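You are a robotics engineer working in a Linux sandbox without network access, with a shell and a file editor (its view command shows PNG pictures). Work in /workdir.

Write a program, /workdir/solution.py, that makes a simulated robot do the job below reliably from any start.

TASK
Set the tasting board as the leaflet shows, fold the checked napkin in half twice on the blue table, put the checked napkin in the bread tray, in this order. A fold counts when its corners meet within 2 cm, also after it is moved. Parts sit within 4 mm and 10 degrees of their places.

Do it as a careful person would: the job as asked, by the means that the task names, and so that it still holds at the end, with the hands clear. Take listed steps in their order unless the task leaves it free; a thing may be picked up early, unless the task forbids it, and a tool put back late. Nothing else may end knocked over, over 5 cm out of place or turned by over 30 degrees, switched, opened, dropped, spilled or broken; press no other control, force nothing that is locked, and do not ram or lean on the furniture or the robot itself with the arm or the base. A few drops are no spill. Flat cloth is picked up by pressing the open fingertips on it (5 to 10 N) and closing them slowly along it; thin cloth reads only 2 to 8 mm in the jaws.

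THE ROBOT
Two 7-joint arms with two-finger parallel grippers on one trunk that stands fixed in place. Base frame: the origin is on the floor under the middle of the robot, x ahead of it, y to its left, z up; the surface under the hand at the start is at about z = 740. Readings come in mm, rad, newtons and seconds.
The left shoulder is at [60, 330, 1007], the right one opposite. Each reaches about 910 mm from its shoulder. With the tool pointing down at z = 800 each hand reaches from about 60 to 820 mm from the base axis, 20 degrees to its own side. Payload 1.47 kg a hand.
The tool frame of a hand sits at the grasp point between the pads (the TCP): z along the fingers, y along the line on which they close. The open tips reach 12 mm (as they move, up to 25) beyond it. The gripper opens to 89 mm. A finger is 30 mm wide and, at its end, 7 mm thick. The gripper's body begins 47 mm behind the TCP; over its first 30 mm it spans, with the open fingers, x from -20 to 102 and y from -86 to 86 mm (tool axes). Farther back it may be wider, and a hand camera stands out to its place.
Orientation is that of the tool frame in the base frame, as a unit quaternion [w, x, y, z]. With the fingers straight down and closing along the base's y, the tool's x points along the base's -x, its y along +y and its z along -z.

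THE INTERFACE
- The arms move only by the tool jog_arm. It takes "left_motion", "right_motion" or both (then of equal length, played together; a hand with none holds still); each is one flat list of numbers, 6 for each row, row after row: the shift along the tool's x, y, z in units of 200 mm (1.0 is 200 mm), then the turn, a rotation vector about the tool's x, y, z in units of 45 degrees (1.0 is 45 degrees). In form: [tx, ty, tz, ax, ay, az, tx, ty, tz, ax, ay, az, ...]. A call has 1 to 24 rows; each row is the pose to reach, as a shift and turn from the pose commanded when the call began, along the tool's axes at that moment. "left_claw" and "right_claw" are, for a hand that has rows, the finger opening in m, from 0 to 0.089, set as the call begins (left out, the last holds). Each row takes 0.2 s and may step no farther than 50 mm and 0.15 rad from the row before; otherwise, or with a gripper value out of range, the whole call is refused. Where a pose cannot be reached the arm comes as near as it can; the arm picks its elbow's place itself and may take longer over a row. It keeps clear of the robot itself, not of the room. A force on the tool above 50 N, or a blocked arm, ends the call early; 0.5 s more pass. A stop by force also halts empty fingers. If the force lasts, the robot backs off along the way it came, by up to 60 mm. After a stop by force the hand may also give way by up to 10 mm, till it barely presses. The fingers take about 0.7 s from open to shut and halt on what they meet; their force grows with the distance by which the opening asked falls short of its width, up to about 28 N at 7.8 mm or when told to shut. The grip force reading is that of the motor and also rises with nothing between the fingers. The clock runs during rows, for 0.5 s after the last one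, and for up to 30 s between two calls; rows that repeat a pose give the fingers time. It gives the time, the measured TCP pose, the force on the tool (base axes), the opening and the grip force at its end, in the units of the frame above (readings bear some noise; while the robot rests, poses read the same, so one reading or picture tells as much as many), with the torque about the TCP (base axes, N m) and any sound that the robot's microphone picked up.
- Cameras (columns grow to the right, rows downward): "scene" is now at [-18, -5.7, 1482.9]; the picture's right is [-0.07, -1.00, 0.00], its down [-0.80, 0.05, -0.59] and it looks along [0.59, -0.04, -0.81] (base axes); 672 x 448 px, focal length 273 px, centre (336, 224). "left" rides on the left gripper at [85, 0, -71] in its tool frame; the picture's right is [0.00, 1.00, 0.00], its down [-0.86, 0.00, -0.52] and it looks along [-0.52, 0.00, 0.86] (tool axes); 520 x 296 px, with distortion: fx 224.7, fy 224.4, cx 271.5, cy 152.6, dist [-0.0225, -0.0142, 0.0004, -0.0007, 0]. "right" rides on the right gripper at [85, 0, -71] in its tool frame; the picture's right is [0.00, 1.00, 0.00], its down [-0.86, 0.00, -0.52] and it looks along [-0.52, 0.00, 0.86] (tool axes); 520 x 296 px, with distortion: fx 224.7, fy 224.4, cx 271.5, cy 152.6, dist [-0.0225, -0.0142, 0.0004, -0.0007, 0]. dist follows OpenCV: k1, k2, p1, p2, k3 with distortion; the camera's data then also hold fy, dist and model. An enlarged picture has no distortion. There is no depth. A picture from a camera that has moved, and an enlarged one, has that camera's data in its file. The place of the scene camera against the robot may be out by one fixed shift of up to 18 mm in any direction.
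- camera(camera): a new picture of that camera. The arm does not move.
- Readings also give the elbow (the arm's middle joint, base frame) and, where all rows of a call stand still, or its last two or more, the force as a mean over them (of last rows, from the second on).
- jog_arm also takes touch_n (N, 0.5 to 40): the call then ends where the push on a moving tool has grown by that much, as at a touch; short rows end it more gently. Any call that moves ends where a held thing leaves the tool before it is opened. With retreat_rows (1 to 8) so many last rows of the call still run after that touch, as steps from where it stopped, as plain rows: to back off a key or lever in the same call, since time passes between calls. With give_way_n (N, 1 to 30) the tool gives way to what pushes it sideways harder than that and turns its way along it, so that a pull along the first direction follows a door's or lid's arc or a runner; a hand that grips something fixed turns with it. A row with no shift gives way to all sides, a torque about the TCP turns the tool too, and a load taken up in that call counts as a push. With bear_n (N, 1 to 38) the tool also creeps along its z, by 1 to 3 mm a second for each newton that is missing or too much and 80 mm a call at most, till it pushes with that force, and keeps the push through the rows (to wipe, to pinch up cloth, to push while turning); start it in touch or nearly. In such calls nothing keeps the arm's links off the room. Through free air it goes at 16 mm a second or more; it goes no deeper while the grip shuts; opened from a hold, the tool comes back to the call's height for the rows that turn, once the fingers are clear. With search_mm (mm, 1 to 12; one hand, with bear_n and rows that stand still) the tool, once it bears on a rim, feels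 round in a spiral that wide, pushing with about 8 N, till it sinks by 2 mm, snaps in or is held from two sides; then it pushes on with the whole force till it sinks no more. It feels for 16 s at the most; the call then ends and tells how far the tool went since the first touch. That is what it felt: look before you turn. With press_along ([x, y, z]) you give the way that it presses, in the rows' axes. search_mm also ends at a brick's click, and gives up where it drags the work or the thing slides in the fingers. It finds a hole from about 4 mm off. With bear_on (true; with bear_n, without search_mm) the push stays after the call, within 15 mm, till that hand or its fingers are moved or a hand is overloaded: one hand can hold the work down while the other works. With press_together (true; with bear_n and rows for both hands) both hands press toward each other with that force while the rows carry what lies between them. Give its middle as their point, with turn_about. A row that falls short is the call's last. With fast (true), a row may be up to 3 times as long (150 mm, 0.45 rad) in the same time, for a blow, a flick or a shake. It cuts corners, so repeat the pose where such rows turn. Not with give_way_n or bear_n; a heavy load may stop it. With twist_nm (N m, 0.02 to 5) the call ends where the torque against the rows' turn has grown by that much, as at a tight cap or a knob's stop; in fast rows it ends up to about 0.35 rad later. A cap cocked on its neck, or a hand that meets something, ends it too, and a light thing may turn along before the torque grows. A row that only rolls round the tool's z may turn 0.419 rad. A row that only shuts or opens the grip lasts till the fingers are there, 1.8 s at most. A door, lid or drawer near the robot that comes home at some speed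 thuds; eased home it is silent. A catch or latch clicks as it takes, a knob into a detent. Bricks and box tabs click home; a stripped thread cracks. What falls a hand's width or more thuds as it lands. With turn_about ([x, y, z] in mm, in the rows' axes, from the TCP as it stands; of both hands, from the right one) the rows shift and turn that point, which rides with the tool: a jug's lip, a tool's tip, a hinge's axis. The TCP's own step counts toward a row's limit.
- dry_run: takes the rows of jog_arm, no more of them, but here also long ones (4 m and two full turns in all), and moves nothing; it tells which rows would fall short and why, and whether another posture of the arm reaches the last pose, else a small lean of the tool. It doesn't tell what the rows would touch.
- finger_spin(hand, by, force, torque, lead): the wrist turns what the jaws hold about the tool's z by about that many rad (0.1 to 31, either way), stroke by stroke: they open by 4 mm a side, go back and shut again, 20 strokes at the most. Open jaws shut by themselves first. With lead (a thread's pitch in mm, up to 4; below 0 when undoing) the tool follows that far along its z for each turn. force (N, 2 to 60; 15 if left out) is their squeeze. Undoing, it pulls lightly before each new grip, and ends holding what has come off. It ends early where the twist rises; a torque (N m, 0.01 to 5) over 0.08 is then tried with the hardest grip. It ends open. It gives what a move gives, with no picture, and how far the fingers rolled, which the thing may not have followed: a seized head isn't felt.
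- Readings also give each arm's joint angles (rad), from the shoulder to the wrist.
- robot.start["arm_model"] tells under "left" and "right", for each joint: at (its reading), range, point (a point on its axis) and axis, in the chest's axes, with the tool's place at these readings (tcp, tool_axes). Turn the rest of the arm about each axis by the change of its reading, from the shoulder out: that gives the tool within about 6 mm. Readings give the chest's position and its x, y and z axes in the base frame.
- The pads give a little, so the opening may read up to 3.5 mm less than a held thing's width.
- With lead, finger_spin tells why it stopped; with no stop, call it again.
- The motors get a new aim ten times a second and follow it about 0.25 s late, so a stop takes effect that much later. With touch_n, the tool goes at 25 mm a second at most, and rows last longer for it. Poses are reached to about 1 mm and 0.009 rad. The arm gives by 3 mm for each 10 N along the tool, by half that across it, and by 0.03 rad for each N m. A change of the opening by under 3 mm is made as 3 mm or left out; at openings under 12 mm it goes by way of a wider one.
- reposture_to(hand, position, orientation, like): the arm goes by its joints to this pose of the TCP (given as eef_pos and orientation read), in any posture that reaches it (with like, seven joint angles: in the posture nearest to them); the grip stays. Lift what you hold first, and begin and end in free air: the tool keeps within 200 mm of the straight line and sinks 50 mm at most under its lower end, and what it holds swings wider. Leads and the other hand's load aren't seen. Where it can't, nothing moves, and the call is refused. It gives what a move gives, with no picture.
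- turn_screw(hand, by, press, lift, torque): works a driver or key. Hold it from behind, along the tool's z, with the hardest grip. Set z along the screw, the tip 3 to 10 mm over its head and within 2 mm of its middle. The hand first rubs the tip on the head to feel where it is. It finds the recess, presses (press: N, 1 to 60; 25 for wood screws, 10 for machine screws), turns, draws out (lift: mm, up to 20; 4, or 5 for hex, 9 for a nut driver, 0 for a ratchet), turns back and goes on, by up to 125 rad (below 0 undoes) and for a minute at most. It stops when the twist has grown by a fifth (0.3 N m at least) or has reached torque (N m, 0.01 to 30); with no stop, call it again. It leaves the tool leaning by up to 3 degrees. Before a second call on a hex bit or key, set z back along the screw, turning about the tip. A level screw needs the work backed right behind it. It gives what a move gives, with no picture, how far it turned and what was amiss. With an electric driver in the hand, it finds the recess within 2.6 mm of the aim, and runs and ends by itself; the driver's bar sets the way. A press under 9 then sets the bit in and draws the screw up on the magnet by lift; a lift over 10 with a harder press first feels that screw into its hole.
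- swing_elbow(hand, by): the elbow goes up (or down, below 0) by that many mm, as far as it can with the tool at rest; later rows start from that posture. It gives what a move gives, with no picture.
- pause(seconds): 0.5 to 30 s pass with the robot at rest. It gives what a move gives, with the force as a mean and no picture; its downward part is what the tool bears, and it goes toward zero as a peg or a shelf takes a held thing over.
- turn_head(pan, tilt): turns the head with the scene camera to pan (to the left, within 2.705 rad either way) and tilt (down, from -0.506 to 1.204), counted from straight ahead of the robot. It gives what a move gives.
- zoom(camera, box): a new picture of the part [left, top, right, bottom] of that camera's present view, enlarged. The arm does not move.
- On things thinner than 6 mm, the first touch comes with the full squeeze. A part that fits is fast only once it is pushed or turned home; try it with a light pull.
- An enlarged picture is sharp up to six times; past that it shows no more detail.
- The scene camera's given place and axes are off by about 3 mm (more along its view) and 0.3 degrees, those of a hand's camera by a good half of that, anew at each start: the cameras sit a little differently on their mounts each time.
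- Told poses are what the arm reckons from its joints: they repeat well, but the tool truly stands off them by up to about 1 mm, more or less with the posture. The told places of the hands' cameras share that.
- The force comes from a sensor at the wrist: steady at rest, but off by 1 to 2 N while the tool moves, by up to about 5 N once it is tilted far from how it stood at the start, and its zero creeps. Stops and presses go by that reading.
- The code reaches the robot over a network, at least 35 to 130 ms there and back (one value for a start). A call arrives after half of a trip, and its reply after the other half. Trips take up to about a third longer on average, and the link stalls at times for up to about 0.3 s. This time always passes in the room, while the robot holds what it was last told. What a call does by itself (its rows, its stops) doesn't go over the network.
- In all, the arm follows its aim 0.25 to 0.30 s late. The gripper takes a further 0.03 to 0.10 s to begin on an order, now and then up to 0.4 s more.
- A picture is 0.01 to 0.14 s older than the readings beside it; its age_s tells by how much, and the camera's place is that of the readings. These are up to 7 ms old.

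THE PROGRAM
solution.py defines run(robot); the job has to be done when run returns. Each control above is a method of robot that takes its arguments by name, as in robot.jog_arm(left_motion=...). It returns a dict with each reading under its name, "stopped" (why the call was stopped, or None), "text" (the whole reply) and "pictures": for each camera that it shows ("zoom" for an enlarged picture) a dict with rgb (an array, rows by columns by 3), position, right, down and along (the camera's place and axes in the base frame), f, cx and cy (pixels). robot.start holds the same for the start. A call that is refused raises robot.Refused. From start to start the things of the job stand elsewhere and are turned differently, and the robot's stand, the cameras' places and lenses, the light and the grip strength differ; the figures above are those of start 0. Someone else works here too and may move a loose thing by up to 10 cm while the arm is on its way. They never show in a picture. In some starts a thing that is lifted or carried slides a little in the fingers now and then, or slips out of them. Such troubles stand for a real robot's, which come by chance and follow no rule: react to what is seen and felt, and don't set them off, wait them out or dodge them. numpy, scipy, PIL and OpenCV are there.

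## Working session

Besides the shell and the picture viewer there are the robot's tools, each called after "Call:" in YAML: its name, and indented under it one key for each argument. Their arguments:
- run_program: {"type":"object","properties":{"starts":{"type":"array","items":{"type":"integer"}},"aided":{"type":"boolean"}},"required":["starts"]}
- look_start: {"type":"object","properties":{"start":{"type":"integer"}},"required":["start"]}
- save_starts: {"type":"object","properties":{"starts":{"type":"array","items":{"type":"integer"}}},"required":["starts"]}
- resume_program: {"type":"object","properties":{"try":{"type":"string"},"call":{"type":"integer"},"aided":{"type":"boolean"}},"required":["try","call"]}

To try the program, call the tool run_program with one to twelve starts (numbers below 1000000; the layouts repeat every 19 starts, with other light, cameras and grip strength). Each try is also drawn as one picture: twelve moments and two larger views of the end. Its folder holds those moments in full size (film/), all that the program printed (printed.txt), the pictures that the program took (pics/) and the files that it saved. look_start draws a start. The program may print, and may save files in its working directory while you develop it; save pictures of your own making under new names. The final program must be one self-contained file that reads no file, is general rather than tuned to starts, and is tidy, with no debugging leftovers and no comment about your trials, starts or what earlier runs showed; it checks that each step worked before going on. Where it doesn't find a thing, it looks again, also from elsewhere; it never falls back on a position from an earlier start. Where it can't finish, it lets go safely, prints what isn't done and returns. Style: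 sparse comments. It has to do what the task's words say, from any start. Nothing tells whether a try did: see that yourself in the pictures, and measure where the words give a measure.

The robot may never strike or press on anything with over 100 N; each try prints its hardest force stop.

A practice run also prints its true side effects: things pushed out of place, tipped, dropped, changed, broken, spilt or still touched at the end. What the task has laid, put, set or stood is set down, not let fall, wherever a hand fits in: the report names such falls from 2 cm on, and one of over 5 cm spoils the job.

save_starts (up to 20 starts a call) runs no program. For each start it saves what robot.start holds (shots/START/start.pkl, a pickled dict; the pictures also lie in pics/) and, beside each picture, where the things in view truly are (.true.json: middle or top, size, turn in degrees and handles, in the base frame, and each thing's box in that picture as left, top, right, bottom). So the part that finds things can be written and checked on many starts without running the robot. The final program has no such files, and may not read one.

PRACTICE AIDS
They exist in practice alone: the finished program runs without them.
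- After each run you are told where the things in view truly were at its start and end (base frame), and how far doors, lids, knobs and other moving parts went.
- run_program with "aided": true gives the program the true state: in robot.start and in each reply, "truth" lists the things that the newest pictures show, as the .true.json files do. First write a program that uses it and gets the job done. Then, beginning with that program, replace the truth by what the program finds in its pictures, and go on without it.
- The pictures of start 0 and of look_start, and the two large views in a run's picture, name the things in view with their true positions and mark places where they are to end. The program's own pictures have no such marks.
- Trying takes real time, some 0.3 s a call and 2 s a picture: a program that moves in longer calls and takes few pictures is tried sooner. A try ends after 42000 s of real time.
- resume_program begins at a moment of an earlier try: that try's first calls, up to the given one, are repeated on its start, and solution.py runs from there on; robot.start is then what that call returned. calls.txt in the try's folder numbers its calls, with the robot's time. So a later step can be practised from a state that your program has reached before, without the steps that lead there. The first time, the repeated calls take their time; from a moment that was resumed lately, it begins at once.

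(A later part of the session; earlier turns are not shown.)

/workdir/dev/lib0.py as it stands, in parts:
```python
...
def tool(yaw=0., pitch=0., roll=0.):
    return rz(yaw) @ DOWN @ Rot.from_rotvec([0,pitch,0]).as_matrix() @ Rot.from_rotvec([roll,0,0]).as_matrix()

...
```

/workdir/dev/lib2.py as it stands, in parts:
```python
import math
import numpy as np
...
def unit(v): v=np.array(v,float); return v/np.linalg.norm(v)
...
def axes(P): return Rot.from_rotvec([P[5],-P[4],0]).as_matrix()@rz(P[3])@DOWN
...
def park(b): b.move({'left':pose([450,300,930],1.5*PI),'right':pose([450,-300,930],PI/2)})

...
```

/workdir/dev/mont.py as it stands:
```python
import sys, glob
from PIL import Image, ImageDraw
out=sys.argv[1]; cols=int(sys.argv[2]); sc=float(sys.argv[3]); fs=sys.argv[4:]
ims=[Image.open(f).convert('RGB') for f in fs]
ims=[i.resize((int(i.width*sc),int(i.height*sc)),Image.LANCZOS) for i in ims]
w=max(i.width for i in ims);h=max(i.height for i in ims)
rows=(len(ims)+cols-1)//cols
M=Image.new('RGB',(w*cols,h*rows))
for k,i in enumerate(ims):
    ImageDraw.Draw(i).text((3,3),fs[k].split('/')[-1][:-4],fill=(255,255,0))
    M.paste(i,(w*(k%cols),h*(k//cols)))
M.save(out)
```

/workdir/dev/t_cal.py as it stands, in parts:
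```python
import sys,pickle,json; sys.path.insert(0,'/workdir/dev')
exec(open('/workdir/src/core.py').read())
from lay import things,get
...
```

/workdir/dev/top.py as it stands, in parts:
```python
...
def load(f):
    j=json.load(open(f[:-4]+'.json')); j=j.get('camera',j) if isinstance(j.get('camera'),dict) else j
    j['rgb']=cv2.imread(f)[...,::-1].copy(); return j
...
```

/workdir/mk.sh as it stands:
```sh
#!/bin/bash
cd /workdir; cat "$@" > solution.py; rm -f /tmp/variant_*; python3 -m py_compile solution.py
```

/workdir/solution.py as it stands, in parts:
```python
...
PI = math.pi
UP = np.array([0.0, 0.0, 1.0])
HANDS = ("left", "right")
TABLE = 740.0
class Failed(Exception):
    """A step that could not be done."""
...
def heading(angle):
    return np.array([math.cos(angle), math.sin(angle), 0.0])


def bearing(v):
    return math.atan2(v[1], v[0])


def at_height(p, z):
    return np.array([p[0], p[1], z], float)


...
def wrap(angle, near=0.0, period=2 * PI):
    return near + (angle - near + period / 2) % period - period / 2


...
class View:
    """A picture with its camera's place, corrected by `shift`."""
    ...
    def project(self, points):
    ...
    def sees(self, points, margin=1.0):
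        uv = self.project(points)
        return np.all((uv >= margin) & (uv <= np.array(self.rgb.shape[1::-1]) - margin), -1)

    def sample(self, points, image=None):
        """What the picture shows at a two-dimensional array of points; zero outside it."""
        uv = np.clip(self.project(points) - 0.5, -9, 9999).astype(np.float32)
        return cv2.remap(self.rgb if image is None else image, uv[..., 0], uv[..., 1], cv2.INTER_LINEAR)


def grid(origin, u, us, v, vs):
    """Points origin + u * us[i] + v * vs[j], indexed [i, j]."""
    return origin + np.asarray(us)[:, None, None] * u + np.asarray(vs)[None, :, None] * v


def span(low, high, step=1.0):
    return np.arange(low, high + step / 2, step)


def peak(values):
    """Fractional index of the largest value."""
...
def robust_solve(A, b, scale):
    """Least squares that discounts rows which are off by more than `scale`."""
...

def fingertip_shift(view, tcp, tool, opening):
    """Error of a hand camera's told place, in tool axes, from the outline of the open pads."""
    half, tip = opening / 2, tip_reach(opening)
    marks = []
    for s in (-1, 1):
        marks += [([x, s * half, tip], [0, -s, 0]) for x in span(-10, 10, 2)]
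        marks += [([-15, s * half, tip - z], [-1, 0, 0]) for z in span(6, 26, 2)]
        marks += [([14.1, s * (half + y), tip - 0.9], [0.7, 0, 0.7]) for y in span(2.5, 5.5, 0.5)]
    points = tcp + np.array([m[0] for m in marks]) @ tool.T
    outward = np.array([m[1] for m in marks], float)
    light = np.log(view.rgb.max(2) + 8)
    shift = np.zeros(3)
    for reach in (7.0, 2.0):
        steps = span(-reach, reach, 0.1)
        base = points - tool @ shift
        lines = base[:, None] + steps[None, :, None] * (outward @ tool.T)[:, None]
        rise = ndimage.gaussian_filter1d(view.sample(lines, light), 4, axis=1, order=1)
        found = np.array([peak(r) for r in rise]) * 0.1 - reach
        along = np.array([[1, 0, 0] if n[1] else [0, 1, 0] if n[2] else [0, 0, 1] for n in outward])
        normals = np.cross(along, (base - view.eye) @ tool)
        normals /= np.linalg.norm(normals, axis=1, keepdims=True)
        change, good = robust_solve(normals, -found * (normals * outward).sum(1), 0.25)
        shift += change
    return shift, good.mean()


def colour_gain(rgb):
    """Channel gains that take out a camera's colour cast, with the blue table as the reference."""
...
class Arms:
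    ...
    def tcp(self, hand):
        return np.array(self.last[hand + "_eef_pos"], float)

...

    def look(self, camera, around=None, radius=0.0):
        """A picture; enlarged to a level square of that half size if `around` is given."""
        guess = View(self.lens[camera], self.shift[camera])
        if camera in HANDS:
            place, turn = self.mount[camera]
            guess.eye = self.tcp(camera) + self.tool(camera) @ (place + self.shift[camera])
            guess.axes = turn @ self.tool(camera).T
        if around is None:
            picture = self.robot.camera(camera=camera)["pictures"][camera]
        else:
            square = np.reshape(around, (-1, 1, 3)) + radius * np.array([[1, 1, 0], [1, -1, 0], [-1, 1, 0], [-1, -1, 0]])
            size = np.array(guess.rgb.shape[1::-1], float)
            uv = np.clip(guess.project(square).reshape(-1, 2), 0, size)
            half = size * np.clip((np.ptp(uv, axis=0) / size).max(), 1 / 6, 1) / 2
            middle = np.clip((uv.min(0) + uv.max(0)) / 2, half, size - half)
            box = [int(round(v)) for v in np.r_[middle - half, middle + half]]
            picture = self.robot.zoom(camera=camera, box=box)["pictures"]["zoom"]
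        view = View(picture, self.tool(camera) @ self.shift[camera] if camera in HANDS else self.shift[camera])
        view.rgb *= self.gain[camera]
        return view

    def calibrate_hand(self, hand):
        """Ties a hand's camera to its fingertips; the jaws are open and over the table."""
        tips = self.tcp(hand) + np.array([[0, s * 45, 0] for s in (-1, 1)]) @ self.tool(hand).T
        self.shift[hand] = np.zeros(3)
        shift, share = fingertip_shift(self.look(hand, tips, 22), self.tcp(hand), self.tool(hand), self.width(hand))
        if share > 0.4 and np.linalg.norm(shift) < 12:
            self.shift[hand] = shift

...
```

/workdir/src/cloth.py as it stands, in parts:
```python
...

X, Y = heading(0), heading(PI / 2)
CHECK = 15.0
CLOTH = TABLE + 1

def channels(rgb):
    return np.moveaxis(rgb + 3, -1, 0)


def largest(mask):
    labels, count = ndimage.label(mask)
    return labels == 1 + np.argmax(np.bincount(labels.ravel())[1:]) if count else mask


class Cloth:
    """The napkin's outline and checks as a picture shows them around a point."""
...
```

View /workdir/pics/m.png

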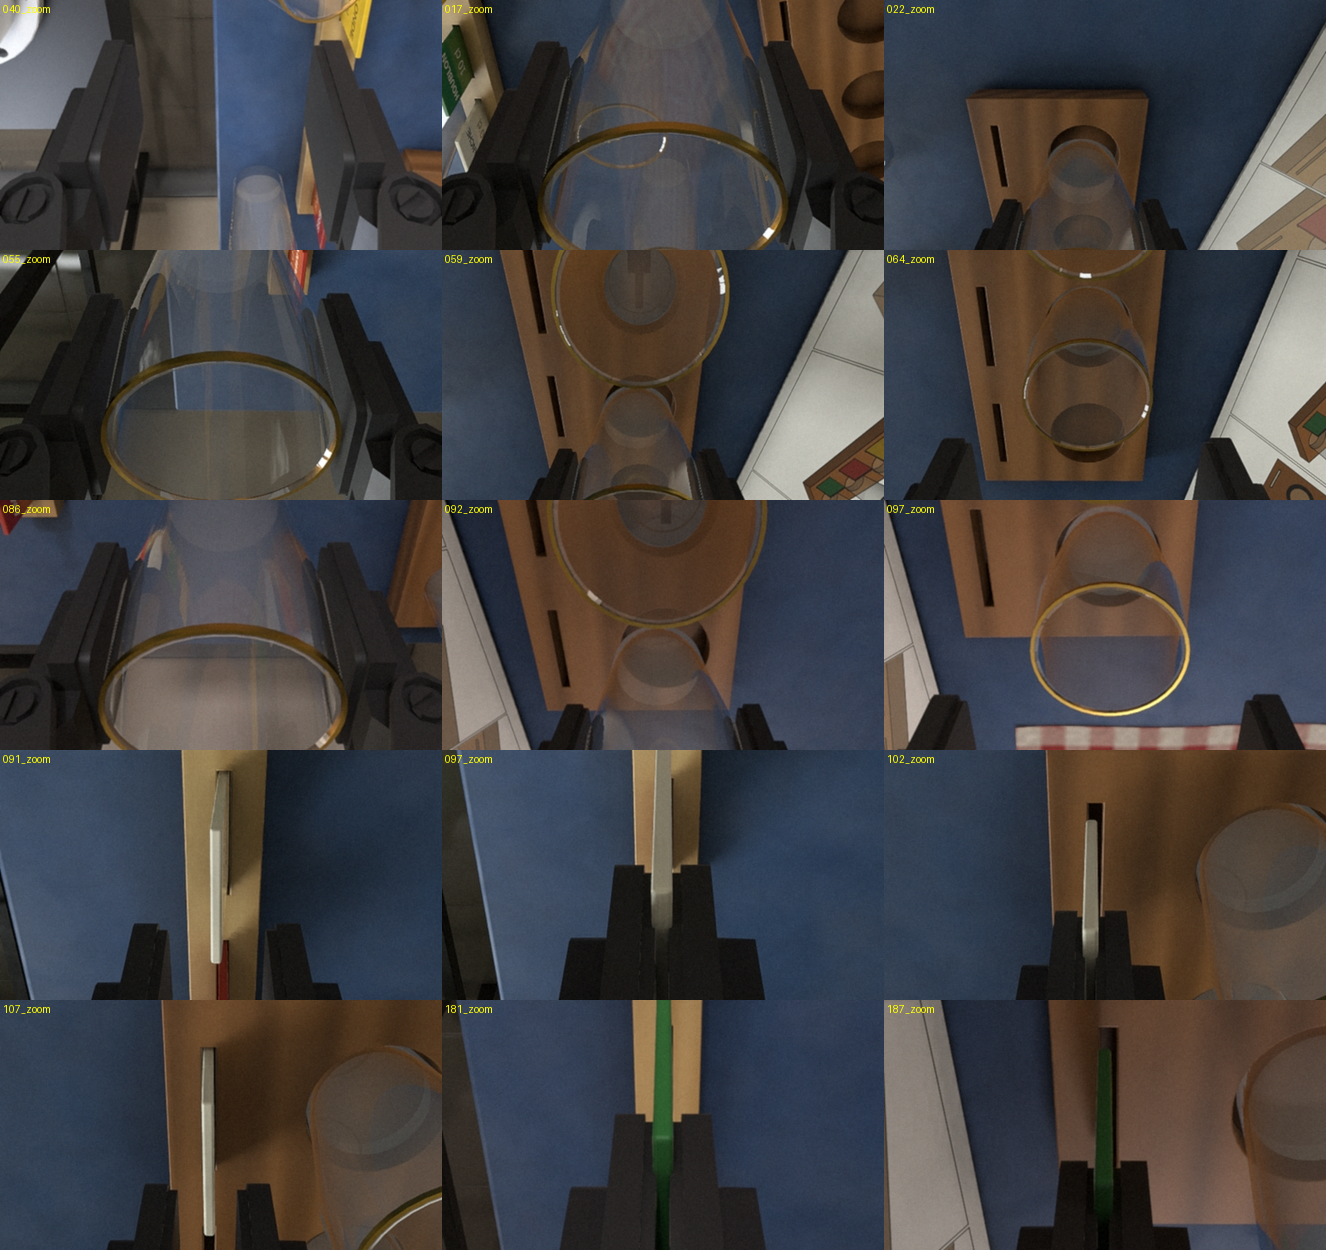

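```bash
cd /workdir
cat > dev/b2.py <<'E'

def run(robot):
    robot.start['pictures']={}
    r=robot.start
    print(r['right_eef_pos'],r['right_width'])
    for i in range(16):
        r=robot.jog_arm(right_motion=[0,0,-7/200,0,0,0])
        T=robot.camera(camera='right')['truth']
        print(r['clock'],r['right_eef_pos'][2],r['right_width'],r['right_grasp_force'],r['right_wrist_force'],r['stopped'],[(t['centre'],t.get('tilt')) for t in T if 'glass' in t['name'] and t['centre'][0]<360 and t['centre'][1]>-350])
        if r['stopped']: print(r['text'][:600]); break
E
./mk.sh dev/b2.py
```

```text
(no output)
```

Call:
resume_program:
  try: "054_start6"
  call: 32
  aided: true

```text
start 6: the program ran to its end; ended at 62 s after 32 calls; force stops 0; side effects: taster1 broken; picture: runs/055_start6/film.png
truly, at the start (base frame, mm): beer tasting board middle [534.0, -564.0, 751.0], turned -7.0 degrees; tasting glass middle [562.0, -429.0, 784.0], turned 4.0 degrees; wheat beer card middle [320.0, -458.0, 770.0], turned -90.0 degrees; tasting glass middle [243.0, -266.0, 784.0], turned -96.0 degrees; pale beer card middle [320.0, -326.0, 770.0], turned -90.0 degrees; tasting glass middle [271.0, -533.0, 784.0], turned 89.0 degrees; amber beer card middle [320.0, -524.0, 770.0], turned -90.0 degrees; tasting glass middle [387.0, -284.0, 784.0], turned -137.0 degrees; hoppy beer card middle [320.0, -392.0, 770.0], turned -90.0 degrees; checked napkin middle [438.0, -51.0, 740.0], its own corners [[256.0, 139.0, 741.0], [251.0, -223.0, 741.0], [611.0, -235.0, 741.0], [616.0, 128.0, 741.0]], 100% lying open; blue table top [595.0, -80.0, 740.0], turned -90.0 degrees; bread tray top [493.0, 343.0, 745.0], turned -83.0 degrees; bread tray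 middle [493.0, 343.0, 755.0], turned -83.0 degrees
truly, at the end (base frame, mm): beer tasting board middle [534.0, -564.0, 751.0], turned -7.0 degrees; tasting glass middle [631.0, -396.0, 784.0], turned 8.0 degrees; wheat beer card middle [320.0, -458.0, 770.0], turned -90.0 degrees; tasting glass middle [189.0, -260.0, 753.0], turned -104.0 degrees; pale beer card middle [320.0, -326.0, 770.0], turned -90.0 degrees; tasting glass middle [271.0, -533.0, 784.0], turned 89.0 degrees; amber beer card middle [320.0, -524.0, 770.0], turned -90.0 degrees; tasting glass middle [387.0, -284.0, 784.0], turned -137.0 degrees; hoppy beer card middle [320.0, -392.0, 770.0], turned -90.0 degrees; checked napkin middle [438.0, -51.0, 740.0], its own corners [[256.0, 139.0, 741.0], [251.0, -223.0, 741.0], [611.0, -235.0, 741.0], [616.0, 128.0, 741.0]], 100% lying open; blue table top [595.0, -80.0, 740.0], turned -90.0 degrees; bread tray top [493.0, 343.0, 745.0], turned -83.0 degrees; bread tray middle [493.0, 343.0, 755.0], turned -83.0 degrees; domed lid middle [570.0, 785.0, 748.0], turned -90.0 degrees
[242.6, -266.4, 811.6] 52.5
47.8 818.0 52.5 22.0 [-0.1, 0.1, -1.3] None [([243.0, -266.0, 791.0], 0)]
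48.8 826.0 52.5 21.7 [0.0, 0.1, -1.6] None [([243.0, -266.0, 798.0], 0)]
49.8 832.8 51.5 20.2 [0.3, 0.6, -0.7] None [([243.0, -266.0, 805.0], 1)]
50.8 839.6 51.5 20.0 [-0.2, 0.0, -1.6] None [([243.0, -266.0, 812.0], 1)]
51.8 847.0 51.5 20.1 [0.4, 0.0, -1.3] None [([243.0, -266.0, 819.0], 1)]
52.7 853.6 51.5 19.7 [0.1, -0.1, -1.3] None [([243.0, -266.0, 826.0], 1)]
53.7 860.7 51.5 20.4 [0.4, 0.1, -1.4] None [([243.0, -266.0, 833.0], 1)]
54.7 867.7 51.5 20.3 [0.0, 0.1, -1.4] None [([243.0, -266.0, 840.0], 1)]
55.6 874.6 51.5 20.0 [0.0, 0.2, -1.3] None [([243.0, -266.0, 847.0], 1)]
56.6 881.9 51.5 20.0 [0.1, 0.2, -1.2] None [([244.0, -266.0, 854.0], 1)]
57.5 888.5 51.5 20.0 [0.0, 0.2, -1.4] None [([243.0, -265.0, 861.0], 1)]
58.5 895.3 51.5 20.3 [-0.4, 0.2, -1.2] None [([243.0, -266.0, 868.0], 1)]
59.5 902.3 51.5 19.9 [0.1, 0.2, -1.0] None [([243.0, -266.0, 874.0], 1)]
60.4 909.6 51.5 20.0 [0.1, -0.1, -1.4] None [([243.0, -266.0, 882.0], 1)]
61.4 916.0 51.5 20.2 [0.1, 0.1, -1.3] None [([243.0, -266.0, 888.0], 1)]
62.4 924.0 44.9 0.3 [0.1, 0.1, -0.4] None [([185.0, -259.0, 759.0], 73)]
```

```bash
cd /workdir
Z0=($(ls runs/054_start0/pics/*zoom.png)); Z13=($(ls runs/054_start13/pics/*zoom.png)); python3 dev/mont.py pics/m.png 2 1 ${Z0[1]} ${Z13[1]} ${Z0[36]} ${Z13[36]}
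```

```text
(no output)
```

View /workdir/pics/m.png

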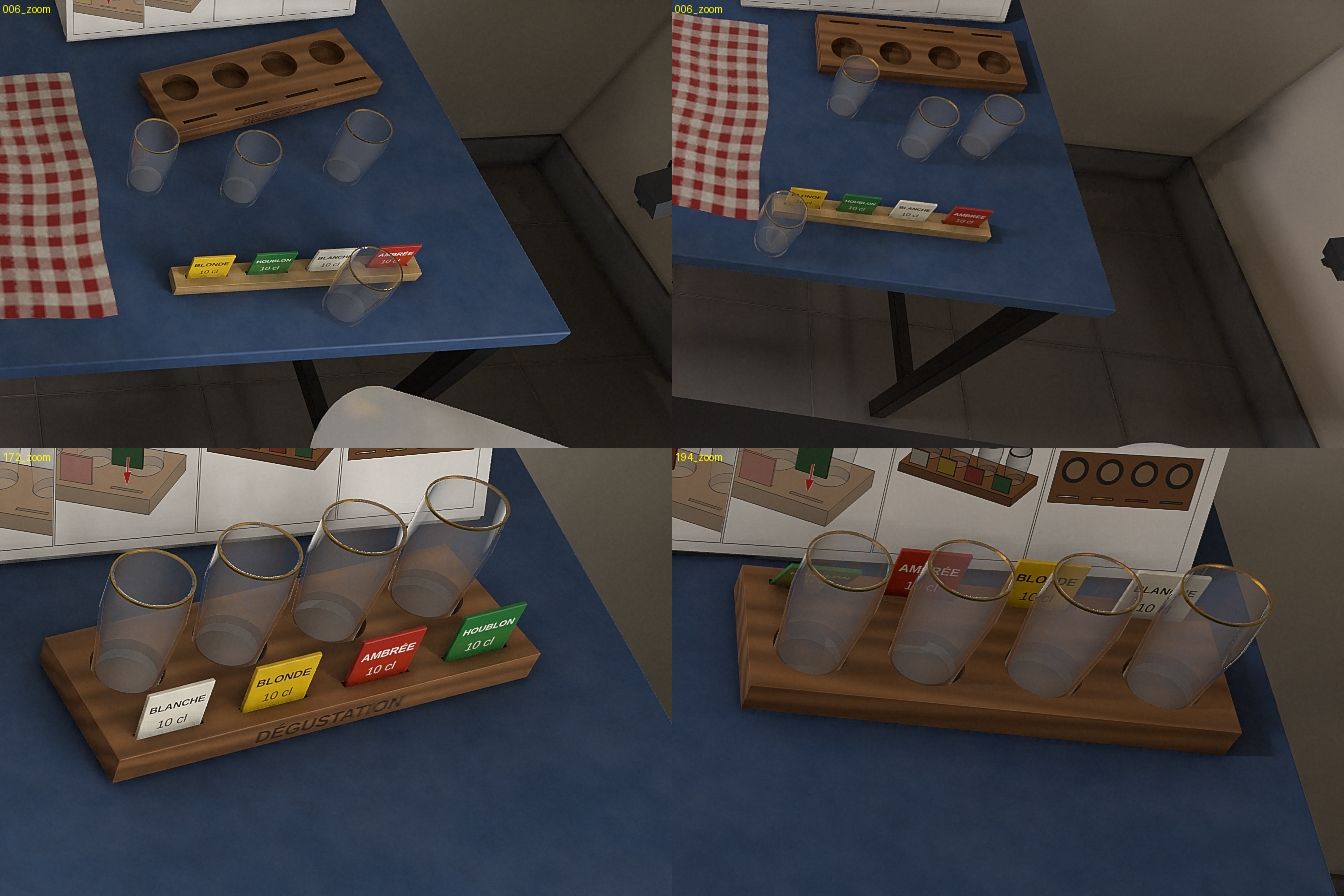

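```bash
cd /workdir && python3 - <<'E'
import json
for f in ('005_scene','006_zoom','007_zoom','012_zoom','022_zoom','021_right'):
    try: print(f,open(f'runs/054_start0/pics/{f}.json').read().replace('\n','').replace('  ','')[:420])
    except Exception as e: print(e)
E
```

```text
005_scene {"position": [-18.0, -5.5, 1482.9], "right": [-0.0669, -0.9978, 0.0001], "down": [-0.8032, 0.0538, -0.5933], "along": [0.5919, -0.0398, -0.805], "f": 273.0, "cx": 336.0, "cy": 224.0, "age_s": 0.015}
006_zoom {"position": [-18.0, -5.6, 1482.9], "right": [-0.0669, -0.9978, 0.0], "down": [-0.8032, 0.0539, -0.5933], "along": [0.5919, -0.0397, -0.805], "f": 754.9, "cx": -9.7, "cy": 179.8, "age_s": 0.032}
007_zoom {"position": [-18.0, -5.7, 1482.9], "right": [-0.0669, -0.9978, 0.0], "down": [-0.8032, 0.0539, -0.5933], "along": [0.592, -0.0397, -0.805], "f": 1541.5, "cx": -259.8, "cy": 407.5, "age_s": 0.026}
012_zoom {"position": [508.7, -153.6, 939.2], "right": [1.0, 0.0005, 0.0004], "down": [0.0003, -0.8539, 0.5204], "along": [0.0006, -0.5204, -0.8539], "f": 534.1, "cx": 265.7, "cy": 126.1, "age_s": 0.036}
022_zoom {"position": [620.4, -223.4, 919.7], "right": [0.9705, 0.2409, -0.0024], "down": [0.2074, -0.8304, 0.5172], "along": [0.1226, -0.5024, -0.8559], "f": 316.4, "cx": 233.8, "cy": 204.5, "age_s": 0.029}
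021_right {"position": [620.2, -223.3, 919.8], "right": [0.9705, 0.2409, -0.0024], "down": [0.2074, -0.8304, 0.5173], "along": [0.1227, -0.5025, -0.8559], "f": 224.7, "cx": 271.5, "cy": 152.6, "fy": 224.4, "dist": [-0.0225, -0.0142, 0.0004, -0.0007, 0], "model": "radial", "age_s": 0.045}
```

```bash
cd /workdir && cat > dev/off.py <<'E'
import sys,json,glob,math,numpy as np,cv2
sys.path.insert(0,'/workdir/dev')
def use(*fs):
    g=sys._getframe(1).f_globals
    for f in fs: exec(compile(open(f'/workdir/src/{f}.py').read(),f,'exec'),g)
    globals().update({k:v for k,v in g.items() if k[0]!='_'})
def pic(f):
    j=json.load(open(f[:-4]+'.json')); j['rgb']=cv2.imread(f)[...,::-1].copy(); return j
def zooms(run): return sorted(glob.glob(f'/workdir/runs/{run}/pics/*zoom.png'))
def view(f,cam,shift=0.0):
    v=View(pic(f),shift); v.rgb*=colour_gain(pic(f.rsplit('/',1)[0]+f'/000_{cam}.png')['rgb']); return v
def show(ims,cols=None,name='m'):
    ims=[np.clip(i,0,255).astype(np.uint8) for i in ims]; ims=[np.dstack([i]*3) if i.ndim==2 else i for i in ims]
    cols=cols or len(ims); h=max(i.shape[0] for i in ims); w=max(i.shape[1] for i in ims); M=np.zeros((h*-(-len(ims)//cols),w*cols,3),np.uint8)
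    for k,i in enumerate(ims): M[h*(k//cols):h*(k//cols)+i.shape[0],w*(k%cols):w*(k%cols)+i.shape[1]]=i
    cv2.imwrite(f'/workdir/pics/{name}.png',M[...,::-1])
E
python3 - <<'E'
import sys; sys.path.insert(0,'/workdir/dev')
from off import *
use('core')
X,Y=heading(0),heading(PI/2)
ims=[]
for run,cards in (('054_start0',[(370,-408),(370,-275),(370,-474),(370,-342)]),('054_start13',[(420,-308),(420,-175),(420,-374),(420,-242)])):
    Z=zooms(run)
    for k,c in enumerate(cards):
        v=view(Z[20+4*k],'right'); im=v.sample(grid(np.array([*c,795.]),X,span(-12,12,.25),Y,span(-40,40,.25))); ims.append(im*1.3)
        row=im[:,120:200].mean(1); i=35+np.argmax(np.abs(row[35:62]-row[20]).sum(1)); print(run,k,'top',row[i].astype(int),'rack',row[24].astype(int),row[72].astype(int))
    v=view(Z[19],'scene'); ims.append(v.sample(grid(np.array([cards[0][0],np.mean(cards,0)[1],780.]),-X,span(-48,48,1),-Y,span(-160,160,1)))*1.3)
    v=view(Z[1],'scene'); ims.append(v.sample(grid(np.array([cards[0][0],np.mean(cards,0)[1],780.]),-X,span(-48,48,1),-Y,span(-160,160,1)))*1.3)
show(ims,4)
E
```

```text
054_start0 0 top [179 172 160] rack [153 125  87] [129 103  69]
054_start0 1 top [219 185 105] rack [158 128  85] [132 104  68]
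054_start0 2 top [91 34 25] rack [143 117  90] [131 109  83]
054_start0 3 top [40 55 26] rack [147 123  86] [144 119  82]
054_start13 0 top [185 178 158] rack [147 120  79] [129 104  67]
054_start13 1 top [89 69 38] rack [127 102  65] [115  92  58]
054_start13 2 top [101  36  25] rack [110  90  64] [105  87  62]
054_start13 3 top [41 75 38] rack [140 116  77] [138 114  75]
```

View /workdir/pics/m.png

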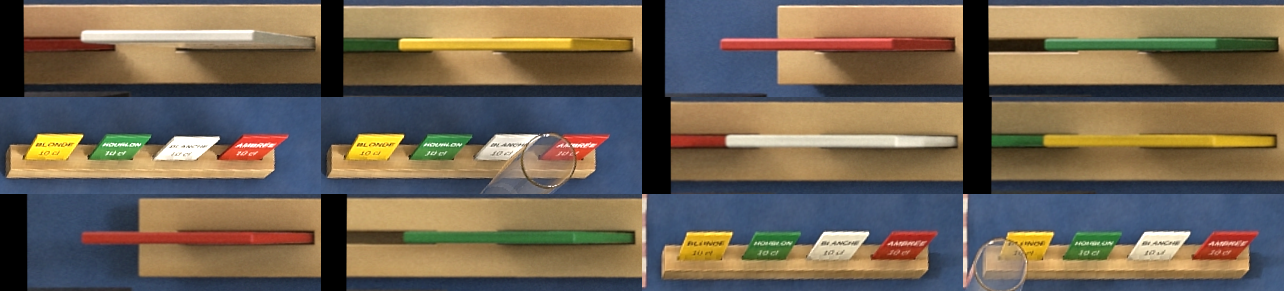

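```bash
cd /workdir && python3 - <<'E'
import re
s=open('src/core.py').read()
old=s[s.index('    def look(self'):s.index('    def calibrate_hand')]
new='''    def look(self, camera, around=None, radius=0.0, tiles=1):
        """A picture; if `around` is given, enlarged to what lies within `radius` of those points."""
        guess = View(self.lens[camera], self.shift[camera])
        if camera in HANDS:
            place, turn = self.mount[camera]
            guess.eye = self.tcp(camera) + self.tool(camera) @ (place + self.shift[camera])
            guess.axes = turn @ self.tool(camera).T
        if around is None:
            picture = self.robot.camera(camera=camera)["pictures"][camera]
        else:
            square = np.reshape(around, (-1, 1, 3)) + radius * np.array([X + Y, X - Y, Y - X, -X - Y])
            size = np.array(guess.rgb.shape[1::-1])
            uv = np.clip(guess.project(square).reshape(-1, 2), 0, size)
            share = np.clip((np.ptp(uv, axis=0) / size).max(), 1 / 6, 1) / tiles
            grain = math.gcd(*size) if tiles > 1 else size[0]
            tile = np.round(size * math.ceil(share * grain) / grain)
            first = np.clip((uv.min(0) + uv.max(0) - tile * tiles) // 2, 0, size - tile * tiles)
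            boxes = [[np.r_[first + tile * [i, j], first + tile * [i + 1, j + 1]].astype(int).tolist()
                      for i in range(tiles)] for j in range(tiles)]
            parts = [[self.robot.zoom(camera=camera, box=b)["pictures"]["zoom"] for b in row] for row in boxes]
            picture = dict(parts[0][0], rgb=np.vstack([np.hstack([p["rgb"] for p in row]) for row in parts]))
        view = View(picture, self.tool(camera) @ self.shift[camera] if camera in HANDS else self.shift[camera])
        view.rgb *= self.gain[camera]
        return view

'''
s=s.replace(old,new)
s=s.replace('UP = np.array([0.0, 0.0, 1.0])','X, Y, UP = np.eye(3)')
s=s.replace('''def fingertip_shift(''','''def channels(rgb):
    return np.moveaxis(rgb + 3, -1, 0)


def fingertip_shift(''')
open('src/core.py','w').write(s)
c=open('src/cloth.py').read()
c=c.replace('X, Y = heading(0), heading(PI / 2)\n','').replace('''def channels(rgb):
    return np.moveaxis(rgb + 3, -1, 0)


''','')
open('src/cloth.py','w').write(c)
E
cat > src/sight.py <<'E'


# ---------------------------------------------------------------- seeing the board and its parts

BOARD_SIZE, BOARD_TOP, SEAT = (296.0, 108.0), 762.0, 749.0
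PLACES = (-108.0, -36.0, 36.0, 108.0)
RIM_RADIUS, RIM_HEIGHT = 25.6, 87.0
CARD_WIDTH, CARD_HEIGHT, RACK_SEAT = 44.0, 50.0, 745.0
CARDS = ("white", "yellow", "red", "green")


def is_table(rgb):
    r, g, b = channels(rgb)
    return (b > 1.3 * r) & (b > 1.15 * g)


def has_colour(rgb, colour):
    r, g, b = channels(rgb)
    if colour == "white":
        return (r < 1.14 * g) & (b > 0.79 * g) & (b < 1.12 * g) & (g > 75)
    if colour == "yellow":
        return (b < 0.47 * g) & (r > g) & (r < 1.42 * g) & (g > 50)
    if colour == "red":
        return (r > 2.15 * g) & (r > 50)
    return (g > 1.3 * r) & (g > 1.2 * b)


def fit_edges(view, centre, angle, marks, reaches):
    """Shifts and turns a model till its marks lie on edges; also gives the share that do.

    A mark is a point, its outward normal and the mix of log colours that rises across it.
    """
    points, normals, mixes = (np.array(m, float) for m in zip(*marks))
    for reach in reaches:
        turn = Rotation.from_rotvec(angle * UP)
        p, n, steps = turn.apply(points), turn.apply(normals), span(-reach, reach, 0.2)
        colours = np.log(view.sample(centre + p[:, None] + steps[:, None] * n[:, None]) + 6)
        rise = ndimage.gaussian_filter1d((colours * mixes[:, None]).sum(2), 3, axis=1, order=1)
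        clear = (rise.max(1) > 0.015) & view.sees(centre + p, 4)
        if clear.sum() < 12:
            return centre, angle, 0.0
        found = np.array([peak(r) for r in rise]) * 0.2 - reach
        change, good = robust_solve(np.c_[n[:, :2], np.cross(p, n)[:, 2]][clear], found[clear], 0.5)
        centre, angle = centre + [*change[:2], 0], angle + change[2]
    return centre, angle, good.sum() / len(marks)


def outline_marks(view, centre, angle, size):
    """Marks on the silhouette of a wooden block that stands on the table, its top's middle at `centre`."""
    marks = []
    for n, t, depth, length in ((X, Y, *size), (-X, Y, *size), (Y, X, *size[::-1]), (-Y, X, *size[::-1])):
        facing = (view.eye - centre) @ heading(angle + bearing(n)) > depth / 2
        edge = n * depth / 2 + facing * (TABLE - centre[2]) * UP
        marks += [(edge + s * t, n, [-0.5, 0, 0.5]) for s in span(24 - length / 2, length / 2 - 24, 6)]
    return marks


def find_block(view, size, top):
    """Middle and turn of the wooden block of that size on the blue table."""
    points = grid((top + TABLE) / 2 * UP, X, span(100, 1000, 4), Y, span(-850, 850, 4))
    rgb = view.sample(points)
    r, g, b = channels(rgb)
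    wood, table = ((r > 1.4 * b) & (g > 1.12 * b)).astype(np.float32), is_table(rgb).astype(np.float32)
    offsets = grid(np.zeros(3), X, span(-220, 220, 4), Y, span(-220, 220, 4))
    best = (0.0, None, None)
    for angle in span(0, PI, PI / 45):
        out = np.max([np.abs(offsets @ heading(angle + a)) - s / 2 for a, s in zip((0, PI / 2), size)], 0)
        inside, band = (m.astype(np.float32) / m.sum() for m in (out < 0, (out > 6) & (out < 26)))
        score = cv2.filter2D(wood, -1, inside - band) + 0.3 * cv2.filter2D(table, -1, band)
        if score.max() > best[0]:
            best = (score.max(), at_height(points.reshape(-1, 3)[score.argmax()], top), angle)
    if best[0] < 0.7:
        raise Failed("the board or the tray is not in sight")
    return best[1:]


class Board:
    """The tasting board: `along` runs from the first place to the last, `front` to the slots."""

    def __init__(self, centre, angle):
        self.centre, self.angle = centre, angle
        self.along, self.front = heading(angle), heading(angle - PI / 2)
        self.wells = [centre + u * self.along - 16 * self.front for u in PLACES]
        self.slots = [centre + u * self.along + 40 * self.front for u in PLACES]

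    def fitted(self, view, reaches, wells=range(4), slots=range(4)):
        """The board set on its outline and on those wells and slots, and how well it fits."""
        dark = [1 / 3] * 3
        marks = outline_marks(view, self.centre, self.angle, BOARD_SIZE)
        for k in wells:
            marks += [([PLACES[k], 16, 0] + 23.5 * heading(a), heading(a), dark) for a in span(0, 6.1, PI / 14)]
        for k, s in itertools.product(slots, (-1, 1)):
            marks += [([PLACES[k] + u, s * 2.25 - 40, 0], s * Y, dark) for u in span(-20, 20, 2.5)]
            marks += [([PLACES[k] + s * 23, v - 40, 0], s * X, dark) for v in span(-1.2, 1.2, 0.3)]
        centre, angle, share = fit_edges(view, self.centre, self.angle, marks, reaches)
        return Board(centre, angle), share


def goldness(rgb):
    return np.log((rgb[..., 1] + 6) / (rgb[..., 2] + 6))


def find_rims(view, centre, radius):
    """Middles of the level gold rims at the height of `centre`, the clearest first."""
    steps = span(-radius - 30, radius + 30)
    points = grid(centre, X, steps, Y, steps)
    gold = cv2.GaussianBlur(goldness(view.sample(points)), (0, 0), 0.6)
    score = np.zeros_like(gold)
    for a in span(0, 6.2, PI / 20):
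        inner, on, outer = (np.roll(gold, -np.round((RIM_RADIUS + d) * heading(a)[:2]).astype(int), (0, 1))
                            for d in (-3.5, 0, 3.5))
        score += np.clip(on - np.maximum(inner, outer), -0.05, 0.1) / 4
    found = (score == ndimage.maximum_filter(score, 61)) & (score > 0.25)
    return list(points[found][np.argsort(-score[found])])


def fit_rim(view, centre, reach=5.0):
    """The middle of the rim near `centre`, its height taken from its size; None if there is none."""
    normals = np.array([heading(a) for a in span(0, 6.2, PI / 36)])
    for reach in (reach, 3.0, 2.0):
        steps = span(-reach - 3, reach + 3, 0.2)
        gold = goldness(view.sample(centre + (RIM_RADIUS + steps)[:, None] * normals[:, None]))
        ridge = -ndimage.gaussian_filter1d(gold, 5, axis=1, order=2)[:, 15:-15]
        clear = (ridge.max(1) > 0.001) & view.sees(centre + (RIM_RADIUS + reach) * normals, 4)
        if clear.sum() < 20:
            return None
        found = np.array([peak(r) for r in ridge]) * 0.2 - reach
        change, good = robust_solve(np.c_[normals[:, :2], np.ones(len(found))][clear], found[clear], 0.5)
        centre = view.eye + (centre + [*change[:2], 0] - view.eye) * RIM_RADIUS / (RIM_RADIUS + change[2])
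    return centre if good.sum() >= 24 else None


def blobs(mask):
    labels, count = ndimage.label(mask)
    return [labels == i for i in 1 + np.flatnonzero(np.bincount(labels.ravel())[1:] > 40)]


def long_side(points):
    _, (a, b), degrees = cv2.minAreaRect(points[:, :2].astype(np.float32))
    return math.radians(degrees) + (PI / 2 if a < b else 0)


def fit_card(view, top, angle, colour):
    """The middle and direction of a standing card's top edge, seen edge-on from above; or None."""
    away = heading(wrap(angle, bearing(top - view.eye), PI))
    points = grid(top, away, span(-45, 45, 0.25), np.cross(UP, away), span(-25, 25, 0.25))
    mask = ndimage.binary_opening(has_colour(view.sample(points), colour), np.ones((5, 5)))
    bar = points[largest(mask)]
    if len(bar) < 1000:
        return None
    for _ in range(2):
        depth = bar @ away
        edge = bar[depth > depth.max() - CARD_WIDTH + 4]
        slope = np.polyfit(edge @ away, edge @ np.cross(UP, away), 1)[0]
        away = heading(bearing(away) + math.atan(slope))
    middle = edge.mean(0)
    return middle + (np.percentile((edge - middle) @ away, 99) + 0.5 - CARD_WIDTH / 2) * away, wrap(bearing(away), angle, PI)


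class Survey:
    """The right half of the table as the scene camera sees it."""

    def __init__(self, arms, board=None):
        arms.park(["right"], {"right": 1.5 * PI})
        middle = np.array([500.0, -360.0, TABLE])
        self.view = view = arms.look("scene", [middle, middle + 100 * UP], 320, tiles=2)
        centre, angle = find_block(view, BOARD_SIZE, BOARD_TOP)
        turns = [wrap(angle, board.angle, PI)] if board else [angle, angle + PI]
        self.board = max((Board(centre, a).fitted(view, (12, 5, 2)) for a in turns), key=lambda fit: fit[1])[0]
        self.glasses = find_rims(view, middle + RIM_HEIGHT * UP, 380)[:4]
        self.points = grid(middle, X, span(-380, 380, 2), Y, span(-380, 380, 2))
        rgb = view.sample(self.points)
        napkin = Cloth(view, middle, 380, 2.0)
        napkin = ndimage.binary_dilation(napkin.mask, iterations=4) & (napkin.area > 4000)
        self.bare = ndimage.distance_transform_edt(ndimage.binary_closing(is_table(rgb) | napkin, iterations=2)) * 2
        white = ndimage.binary_closing(has_colour(rgb, "white") & ~napkin, iterations=4)
        behind = self.points[..., 0] > centre[0] - 60
        self.leaflet = ndimage.distance_transform_edt(ndimage.binary_fill_holes(largest(white & behind))) * 2
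        self.cards = {}
        for colour in CARDS:
            mask = ndimage.binary_closing(has_colour(rgb, colour) & ~napkin & (self.leaflet == 0), iterations=2)
            patches = [self.points[m] for m in blobs(ndimage.binary_opening(mask, iterations=2)) if m.sum() < 800]
            if patches:
                patch = max(patches, key=len)
                ray = patch.mean(0) - view.eye
                place = view.eye + ray * (RACK_SEAT + 33 - view.eye[2]) / ray[2]
                self.cards[colour] = (at_height(place, RACK_SEAT + CARD_HEIGHT), long_side(patch))

    def value(self, image, p):
        index = (np.asarray(p) - self.points[0, 0])[..., :2] / 2
        return ndimage.map_coordinates(image, np.moveaxis(np.atleast_2d(index), -1, 0), order=1, mode="nearest")
E
sed -i 's/^import math$/import itertools\nimport math/' src/core.py
cat > dev/t_sight.py <<'E'
import sys; sys.path.insert(0,'/workdir/dev')
from off import *
use('core','cloth','sight')
np.set_printoptions(precision=1,suppress=True)
for run in ('054_start0','054_start13','054_start6'):
    Z=zooms(run); s0=pic(f'/workdir/runs/{run}/pics/000_right.png'); 
    v=view(Z[1],'scene')
    c,a=find_block(v,BOARD_SIZE,BOARD_TOP); print(run,c,a)
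    for t in (a,a+PI):
        b,sh=Board(c,t).fitted(v,(12,5,2)); print('  ',b.centre,round(math.degrees(wrap(b.angle)),1),round(sh,2))
    print('  rims',np.array(find_rims(v,np.array([500,-360,827.]),380)).tolist())
    if run[-1]=='6': continue
    for k in range(4):
        v=view(Z[3+4*k],'right'); ax=v.axes[2]; c0=v.eye+ax*(827-v.eye[2])/ax[2]
        r=find_rims(v,c0,40); f=fit_rim(v,r[0]) if r else None
        v2=view(Z[4+4*k],'right'); h=unit(v2.axes[2]*[1,1,0]); t=v2.eye+85*h-71*UP; f2=fit_rim(v2,t+15*UP,8)
        v3=view(Z[6+4*k],'right'); h=unit(v3.axes[2]*[1,1,0]); t3=v3.eye+85*h-71*UP; f3=fit_rim(v3,at_height(t3,836))
        print('  pick',r[:1],f,'hand',None if f2 is None else f2-t,'placed',None if f3 is None else f3)
    for k in range(4):
        v=view(Z[20+4*k],'right'); h=unit(v.axes[2]*[1,1,0]); t=at_height(v.eye+85*h,795); f=fit_card(v,t,bearing(h),CARDS[k])
        v=view(Z[23+4*k],'right'); h=unit(v.axes[2]*[1,1,0]); t=at_height(v.eye+85*h,799); f2=fit_card(v,t,bearing(h),CARDS[k])
        print('  card',f[0],round(math.degrees(f[1]),1),'placed',f2 and (f2[0],round(math.degrees(f2[1]),1)))
E
python3 dev/t_sight.py
```

```text
054_start0 [ 656. -414.  762.] 1.8151424220741028
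   [ 656.5 -421.   762. ] 103.4 0.15
   [ 654.7 -408.1  762. ] -76.5 0.4
  rims [[514.0, -231.0, 827.0], [489.0, -340.0, 827.0], [511.0, -474.0, 827.0], [330.0, -413.0, 827.0]]
  pick [array([ 507.8, -236. ,  827. ])] [ 507.5 -239.1  823.3] hand [-0.5 -1.6 14.2] placed [ 640.2 -307.1  833.6]
  pick [array([ 483.9, -345.1,  827. ])] [ 484.1 -347.7  822.9] hand [-0.7 -1.3 15.1] placed [ 658.2 -376.5  834. ]
  pick [array([ 326.5, -416.2,  827. ])] [ 327.1 -419.1  823.5] hand [ 0.1 -0.  11.4] placed [ 674.5 -446.2  833.5]
  pick [array([ 506.2, -478. ,  827. ])] [ 506.6 -480.7  823.1] hand [-0.8 -0.8 15.1] placed [ 692.9 -517.6  832.1]
  card [ 367.  -405.7  795. ] -90.0 placed (array([ 586. , -317.7,  799. ]), -75.9)
  card [ 369.3 -273.6  795. ] -90.0 placed (array([ 604.5, -387. ,  799. ]), -76.5)
  card [ 369.3 -472.2  795. ] -89.9 placed (array([ 621.7, -458.7,  799. ]), -75.9)
  card [ 369.1 -339.8  795. ] -89.5 placed (array([ 638.3, -526.8,  799. ]), -75.5)
054_start13 [ 728. -366.  762.] 1.53588974175501
   [ 723.1 -361.9  762. ] 90.6 0.32
   [ 725.7 -365.1  762. ] -89.6 0.18
  rims [[558.0, -425.0, 827.0], [542.0, -340.0, 827.0], [606.0, -246.0, 827.0], [368.0, -142.0, 827.0]]
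  pick [array([ 600.6, -239.9,  827. ])] [ 600.3 -244.1  821.5] hand [-1.1 -1.3 12.8] placed [ 705.4 -463.6  830.3]
  pick [array([ 554.8, -417.6,  827. ])] [ 554.7 -422.2  821.5] hand [-1.4 -1.8 13. ] placed [ 706.2 -390.1  830.4]
  pick [array([ 366.9, -137.2,  827. ])] [ 367.8 -141.5  822.2] hand [-0.6 -1.8 13.1] placed [ 706.2 -318.3  831. ]
  pick [array([ 539.2, -334.5,  827. ])] [ 539.2 -338.4  821.6] hand [-1.1 -2.6 13.4] placed [ 704.3 -244.1  829.3]
  card [ 418.9 -304.9  795. ] -90.0 placed (array([ 761.6, -468.9,  799. ]), 90.1)
  card [ 418.8 -173.3  795. ] -90.0 placed (array([ 761.1, -418.5,  799. ]), 90.1)
  card [ 418.9 -371.3  795. ] -89.6 placed None
  card [ 418.8 -239.3  795. ] -90.1 placed (array([ 744.1, -252.7,  799. ]), 110.3)
054_start6 [ 528. -570.  762.] 3.001966313430247
   [ 529. -571.  762.] 172.6 0.25
   [ 527.8 -569.5  762. ] -7.3 0.67
  rims [[557.0, -435.0, 827.0], [382.0, -289.0, 827.0], [265.0, -540.0, 827.0], [236.0, -271.0, 827.0]]
```

```bash
cd /workdir && cat >> dev/off.py <<'E'
MOUNT=np.array([[0,1,0],[-0.857,0,-0.516],[-0.516,0,0.857]])
def tool_of(v): 
    u,_,w=np.linalg.svd(v.axes.T@MOUNT); return u@w
def hand_view(f,shift):
    v=view(f,'right'); R=tool_of(v); tcp=v.eye-R@[85,0,-71]; v.eye=v.eye+R@shift; return v,tcp,R
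E
cat > dev/t_sight2.py <<'E'
import sys,pickle; sys.path.insert(0,'/workdir/dev')
from off import *
import off
use('core','cloth','sight')
np.set_printoptions(precision=1,suppress=True)
s=pickle.load(open('shots/0/start.pkl','rb')); q=s['right_orientation']; R=Rotation.from_quat([*q[1:],q[0]]).as_matrix(); v=View(s['pictures']['right']); off.MOUNT=v.axes@R; M=(v.eye-s['right_eef_pos'])@R; print(M)
ims=[]
for run,c,a in (('054_start0',(652,-414),-76),('054_start13',(720,-357),90)):
    Z=zooms(run); v,t,R=hand_view(Z[0],np.zeros(3)); sh,g=fingertip_shift(v,v.eye-R@M,R,88.8); print(sh,g)
    B=Board(np.array([*c,762.]),math.radians(a))
    for k in range(4):
        v,t,R=hand_view(Z[3+4*k],sh); f=fit_rim(v,at_height(t,827))
        v,t2,R=hand_view(Z[4+4*k],sh); f2=fit_rim(v,t2+15*UP,8)
        v,t3,R=hand_view(Z[6+4*k],sh); f3=fit_rim(v,at_height(t3,836))
        v,t4,R=hand_view(Z[5+4*k],sh); b,share=B.fitted(v,(5,2),range(k,4))
        v,t4,R=hand_view(Z[5+4*k].replace('zoom','right').replace(Z[5+4*k][-12:-9],'%03d'%(int(Z[5+4*k][-12:-9])-1)),sh); b2,share2=B.fitted(v,(5,2),range(k,4)); f4=fit_rim(v,t4+15*UP,8)
        print(' pick',(f-t)[:2],round(f[2],1),'hand',f2-t2,f4 if f4 is None else f4-t4,'placed',(f3-b.wells[k]),'well',(b.wells[k]-B.wells[k])[:2],round(share,2),(b2.wells[k]-B.wells[k])[:2],round(share2,2))
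    for k in range(4):
        v,t,R=hand_view(Z[22+4*k],sh); b,share=B.fitted(v,(5,2),[],range(k,4))
        v2,t2,R=hand_view(Z[20+4*k],sh); f=fit_card(v2,at_height(t2,795),PI/2,CARDS[k])
        print(' card',(f[0]-t2)[:2],'slot',(b.slots[k]-t)[:2],round(share,2),round(math.degrees(b.angle),1))
        v,t,R=hand_view(Z[23+4*k],sh); rgb=v.sample(grid(at_height(t,799),B.front,span(-15,15,.25),B.along,span(-40,40,.25))); ims+= [rgb*1.3,has_colour(rgb,CARDS[k])*255]
show(ims,4)
E
python3 dev/t_sight2.py
```

```text
[ 83.9  -0.3 -69.8]
[-1.9  1.   1. ] 0.7241379310344828
 pick [-0.2 -2.1] 822.3 hand [ 0.3 -3.9 13.7] [ 0.8 -2.8 14.4] placed [-1.1 -2.8 70.6] well [ 1.3 -0.6] 0.23 [ 1.  -0.4] 0.22
 pick [ 1.  -3.8] 821.9 hand [ 0.4 -3.1 13.9] [ 1.1 -2.7 14. ] placed [-0.  -2.2 71. ] well [ 0.8 -0.7] 0.34 [ 0.7 -0.3] 0.28
 pick [ 0.6 -3.3] 822.4 hand [ 0.5 -1.8 10.2] [ 0.9 -1.7 10.2] placed [-0.7 -1.8 70.4] well [ 0.4 -0.9] 0.36 [ 0.  -0.3] 0.3
 pick [ 0.2 -4.6] 822.1 hand [ 0.3 -2.5 13.9] [ 0.9 -2.2 14.2] placed [ 0.8 -3.3 69.1] well [-0.1 -1. ] 0.33 [-0.5 -1.1] 0.29
 card [-0.3  1.7] slot [ 0.8 -0.1] 0.18 -76.4
 card [0.7 2.3] slot [ 0.7 -0.2] 0.2 -76.3
 card [1.1 2.1] slot [ 0.4 -0.3] 0.23 -76.2
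 card [0.5 1.7] slot [0.7 0.6] 0.34 -76.4
[-1.6  1.2 -0.4] 0.7586206896551724
 pick [ 0.9 -3.9] 821.9 hand [ 0.2 -2.7 13.1] [ 0.5  3.7 11.4] placed [-0.1  2.8 68.7] well [0.3 0.1] 0.22 [ 0.7 -1.1] 0.27
 pick [ 0.  -4.1] 821.9 hand [ 0.2 -3.2 13.2] [ 0.5  4.5 11.3] placed [ 1.   4.3 68.8] well [-0.   0.2] 0.26 [ 0.2 -1.3] 0.33
 pick [-0.1 -3. ] 822.6 hand [ 0.5 -3.2 13.3] [ 0.2  4.2 12. ] placed [ 1.5  3.9 69.4] well [-0.4  0.4] 0.3 [-0.   0.5] 0.31
 pick [ 0.1 -3.7] 822.0 hand [ 0.3 -4.1 13.8] None placed [ 0.3  6.4 67.7] well [-1.2  0.1] 0.28 [-0.8  0.4] 0.29
 card [-0.   1.5] slot [ 1.9 -0.8] 0.11 90.2
 card [0.5 0.2] slot [-0.4 -0. ] 0.16 89.8
 card [0.8 1.2] slot [-0.8 -1. ] 0.21 89.8
 card [0.2 2.3] slot [-0.3 -0.8] 0.3 90.9
```

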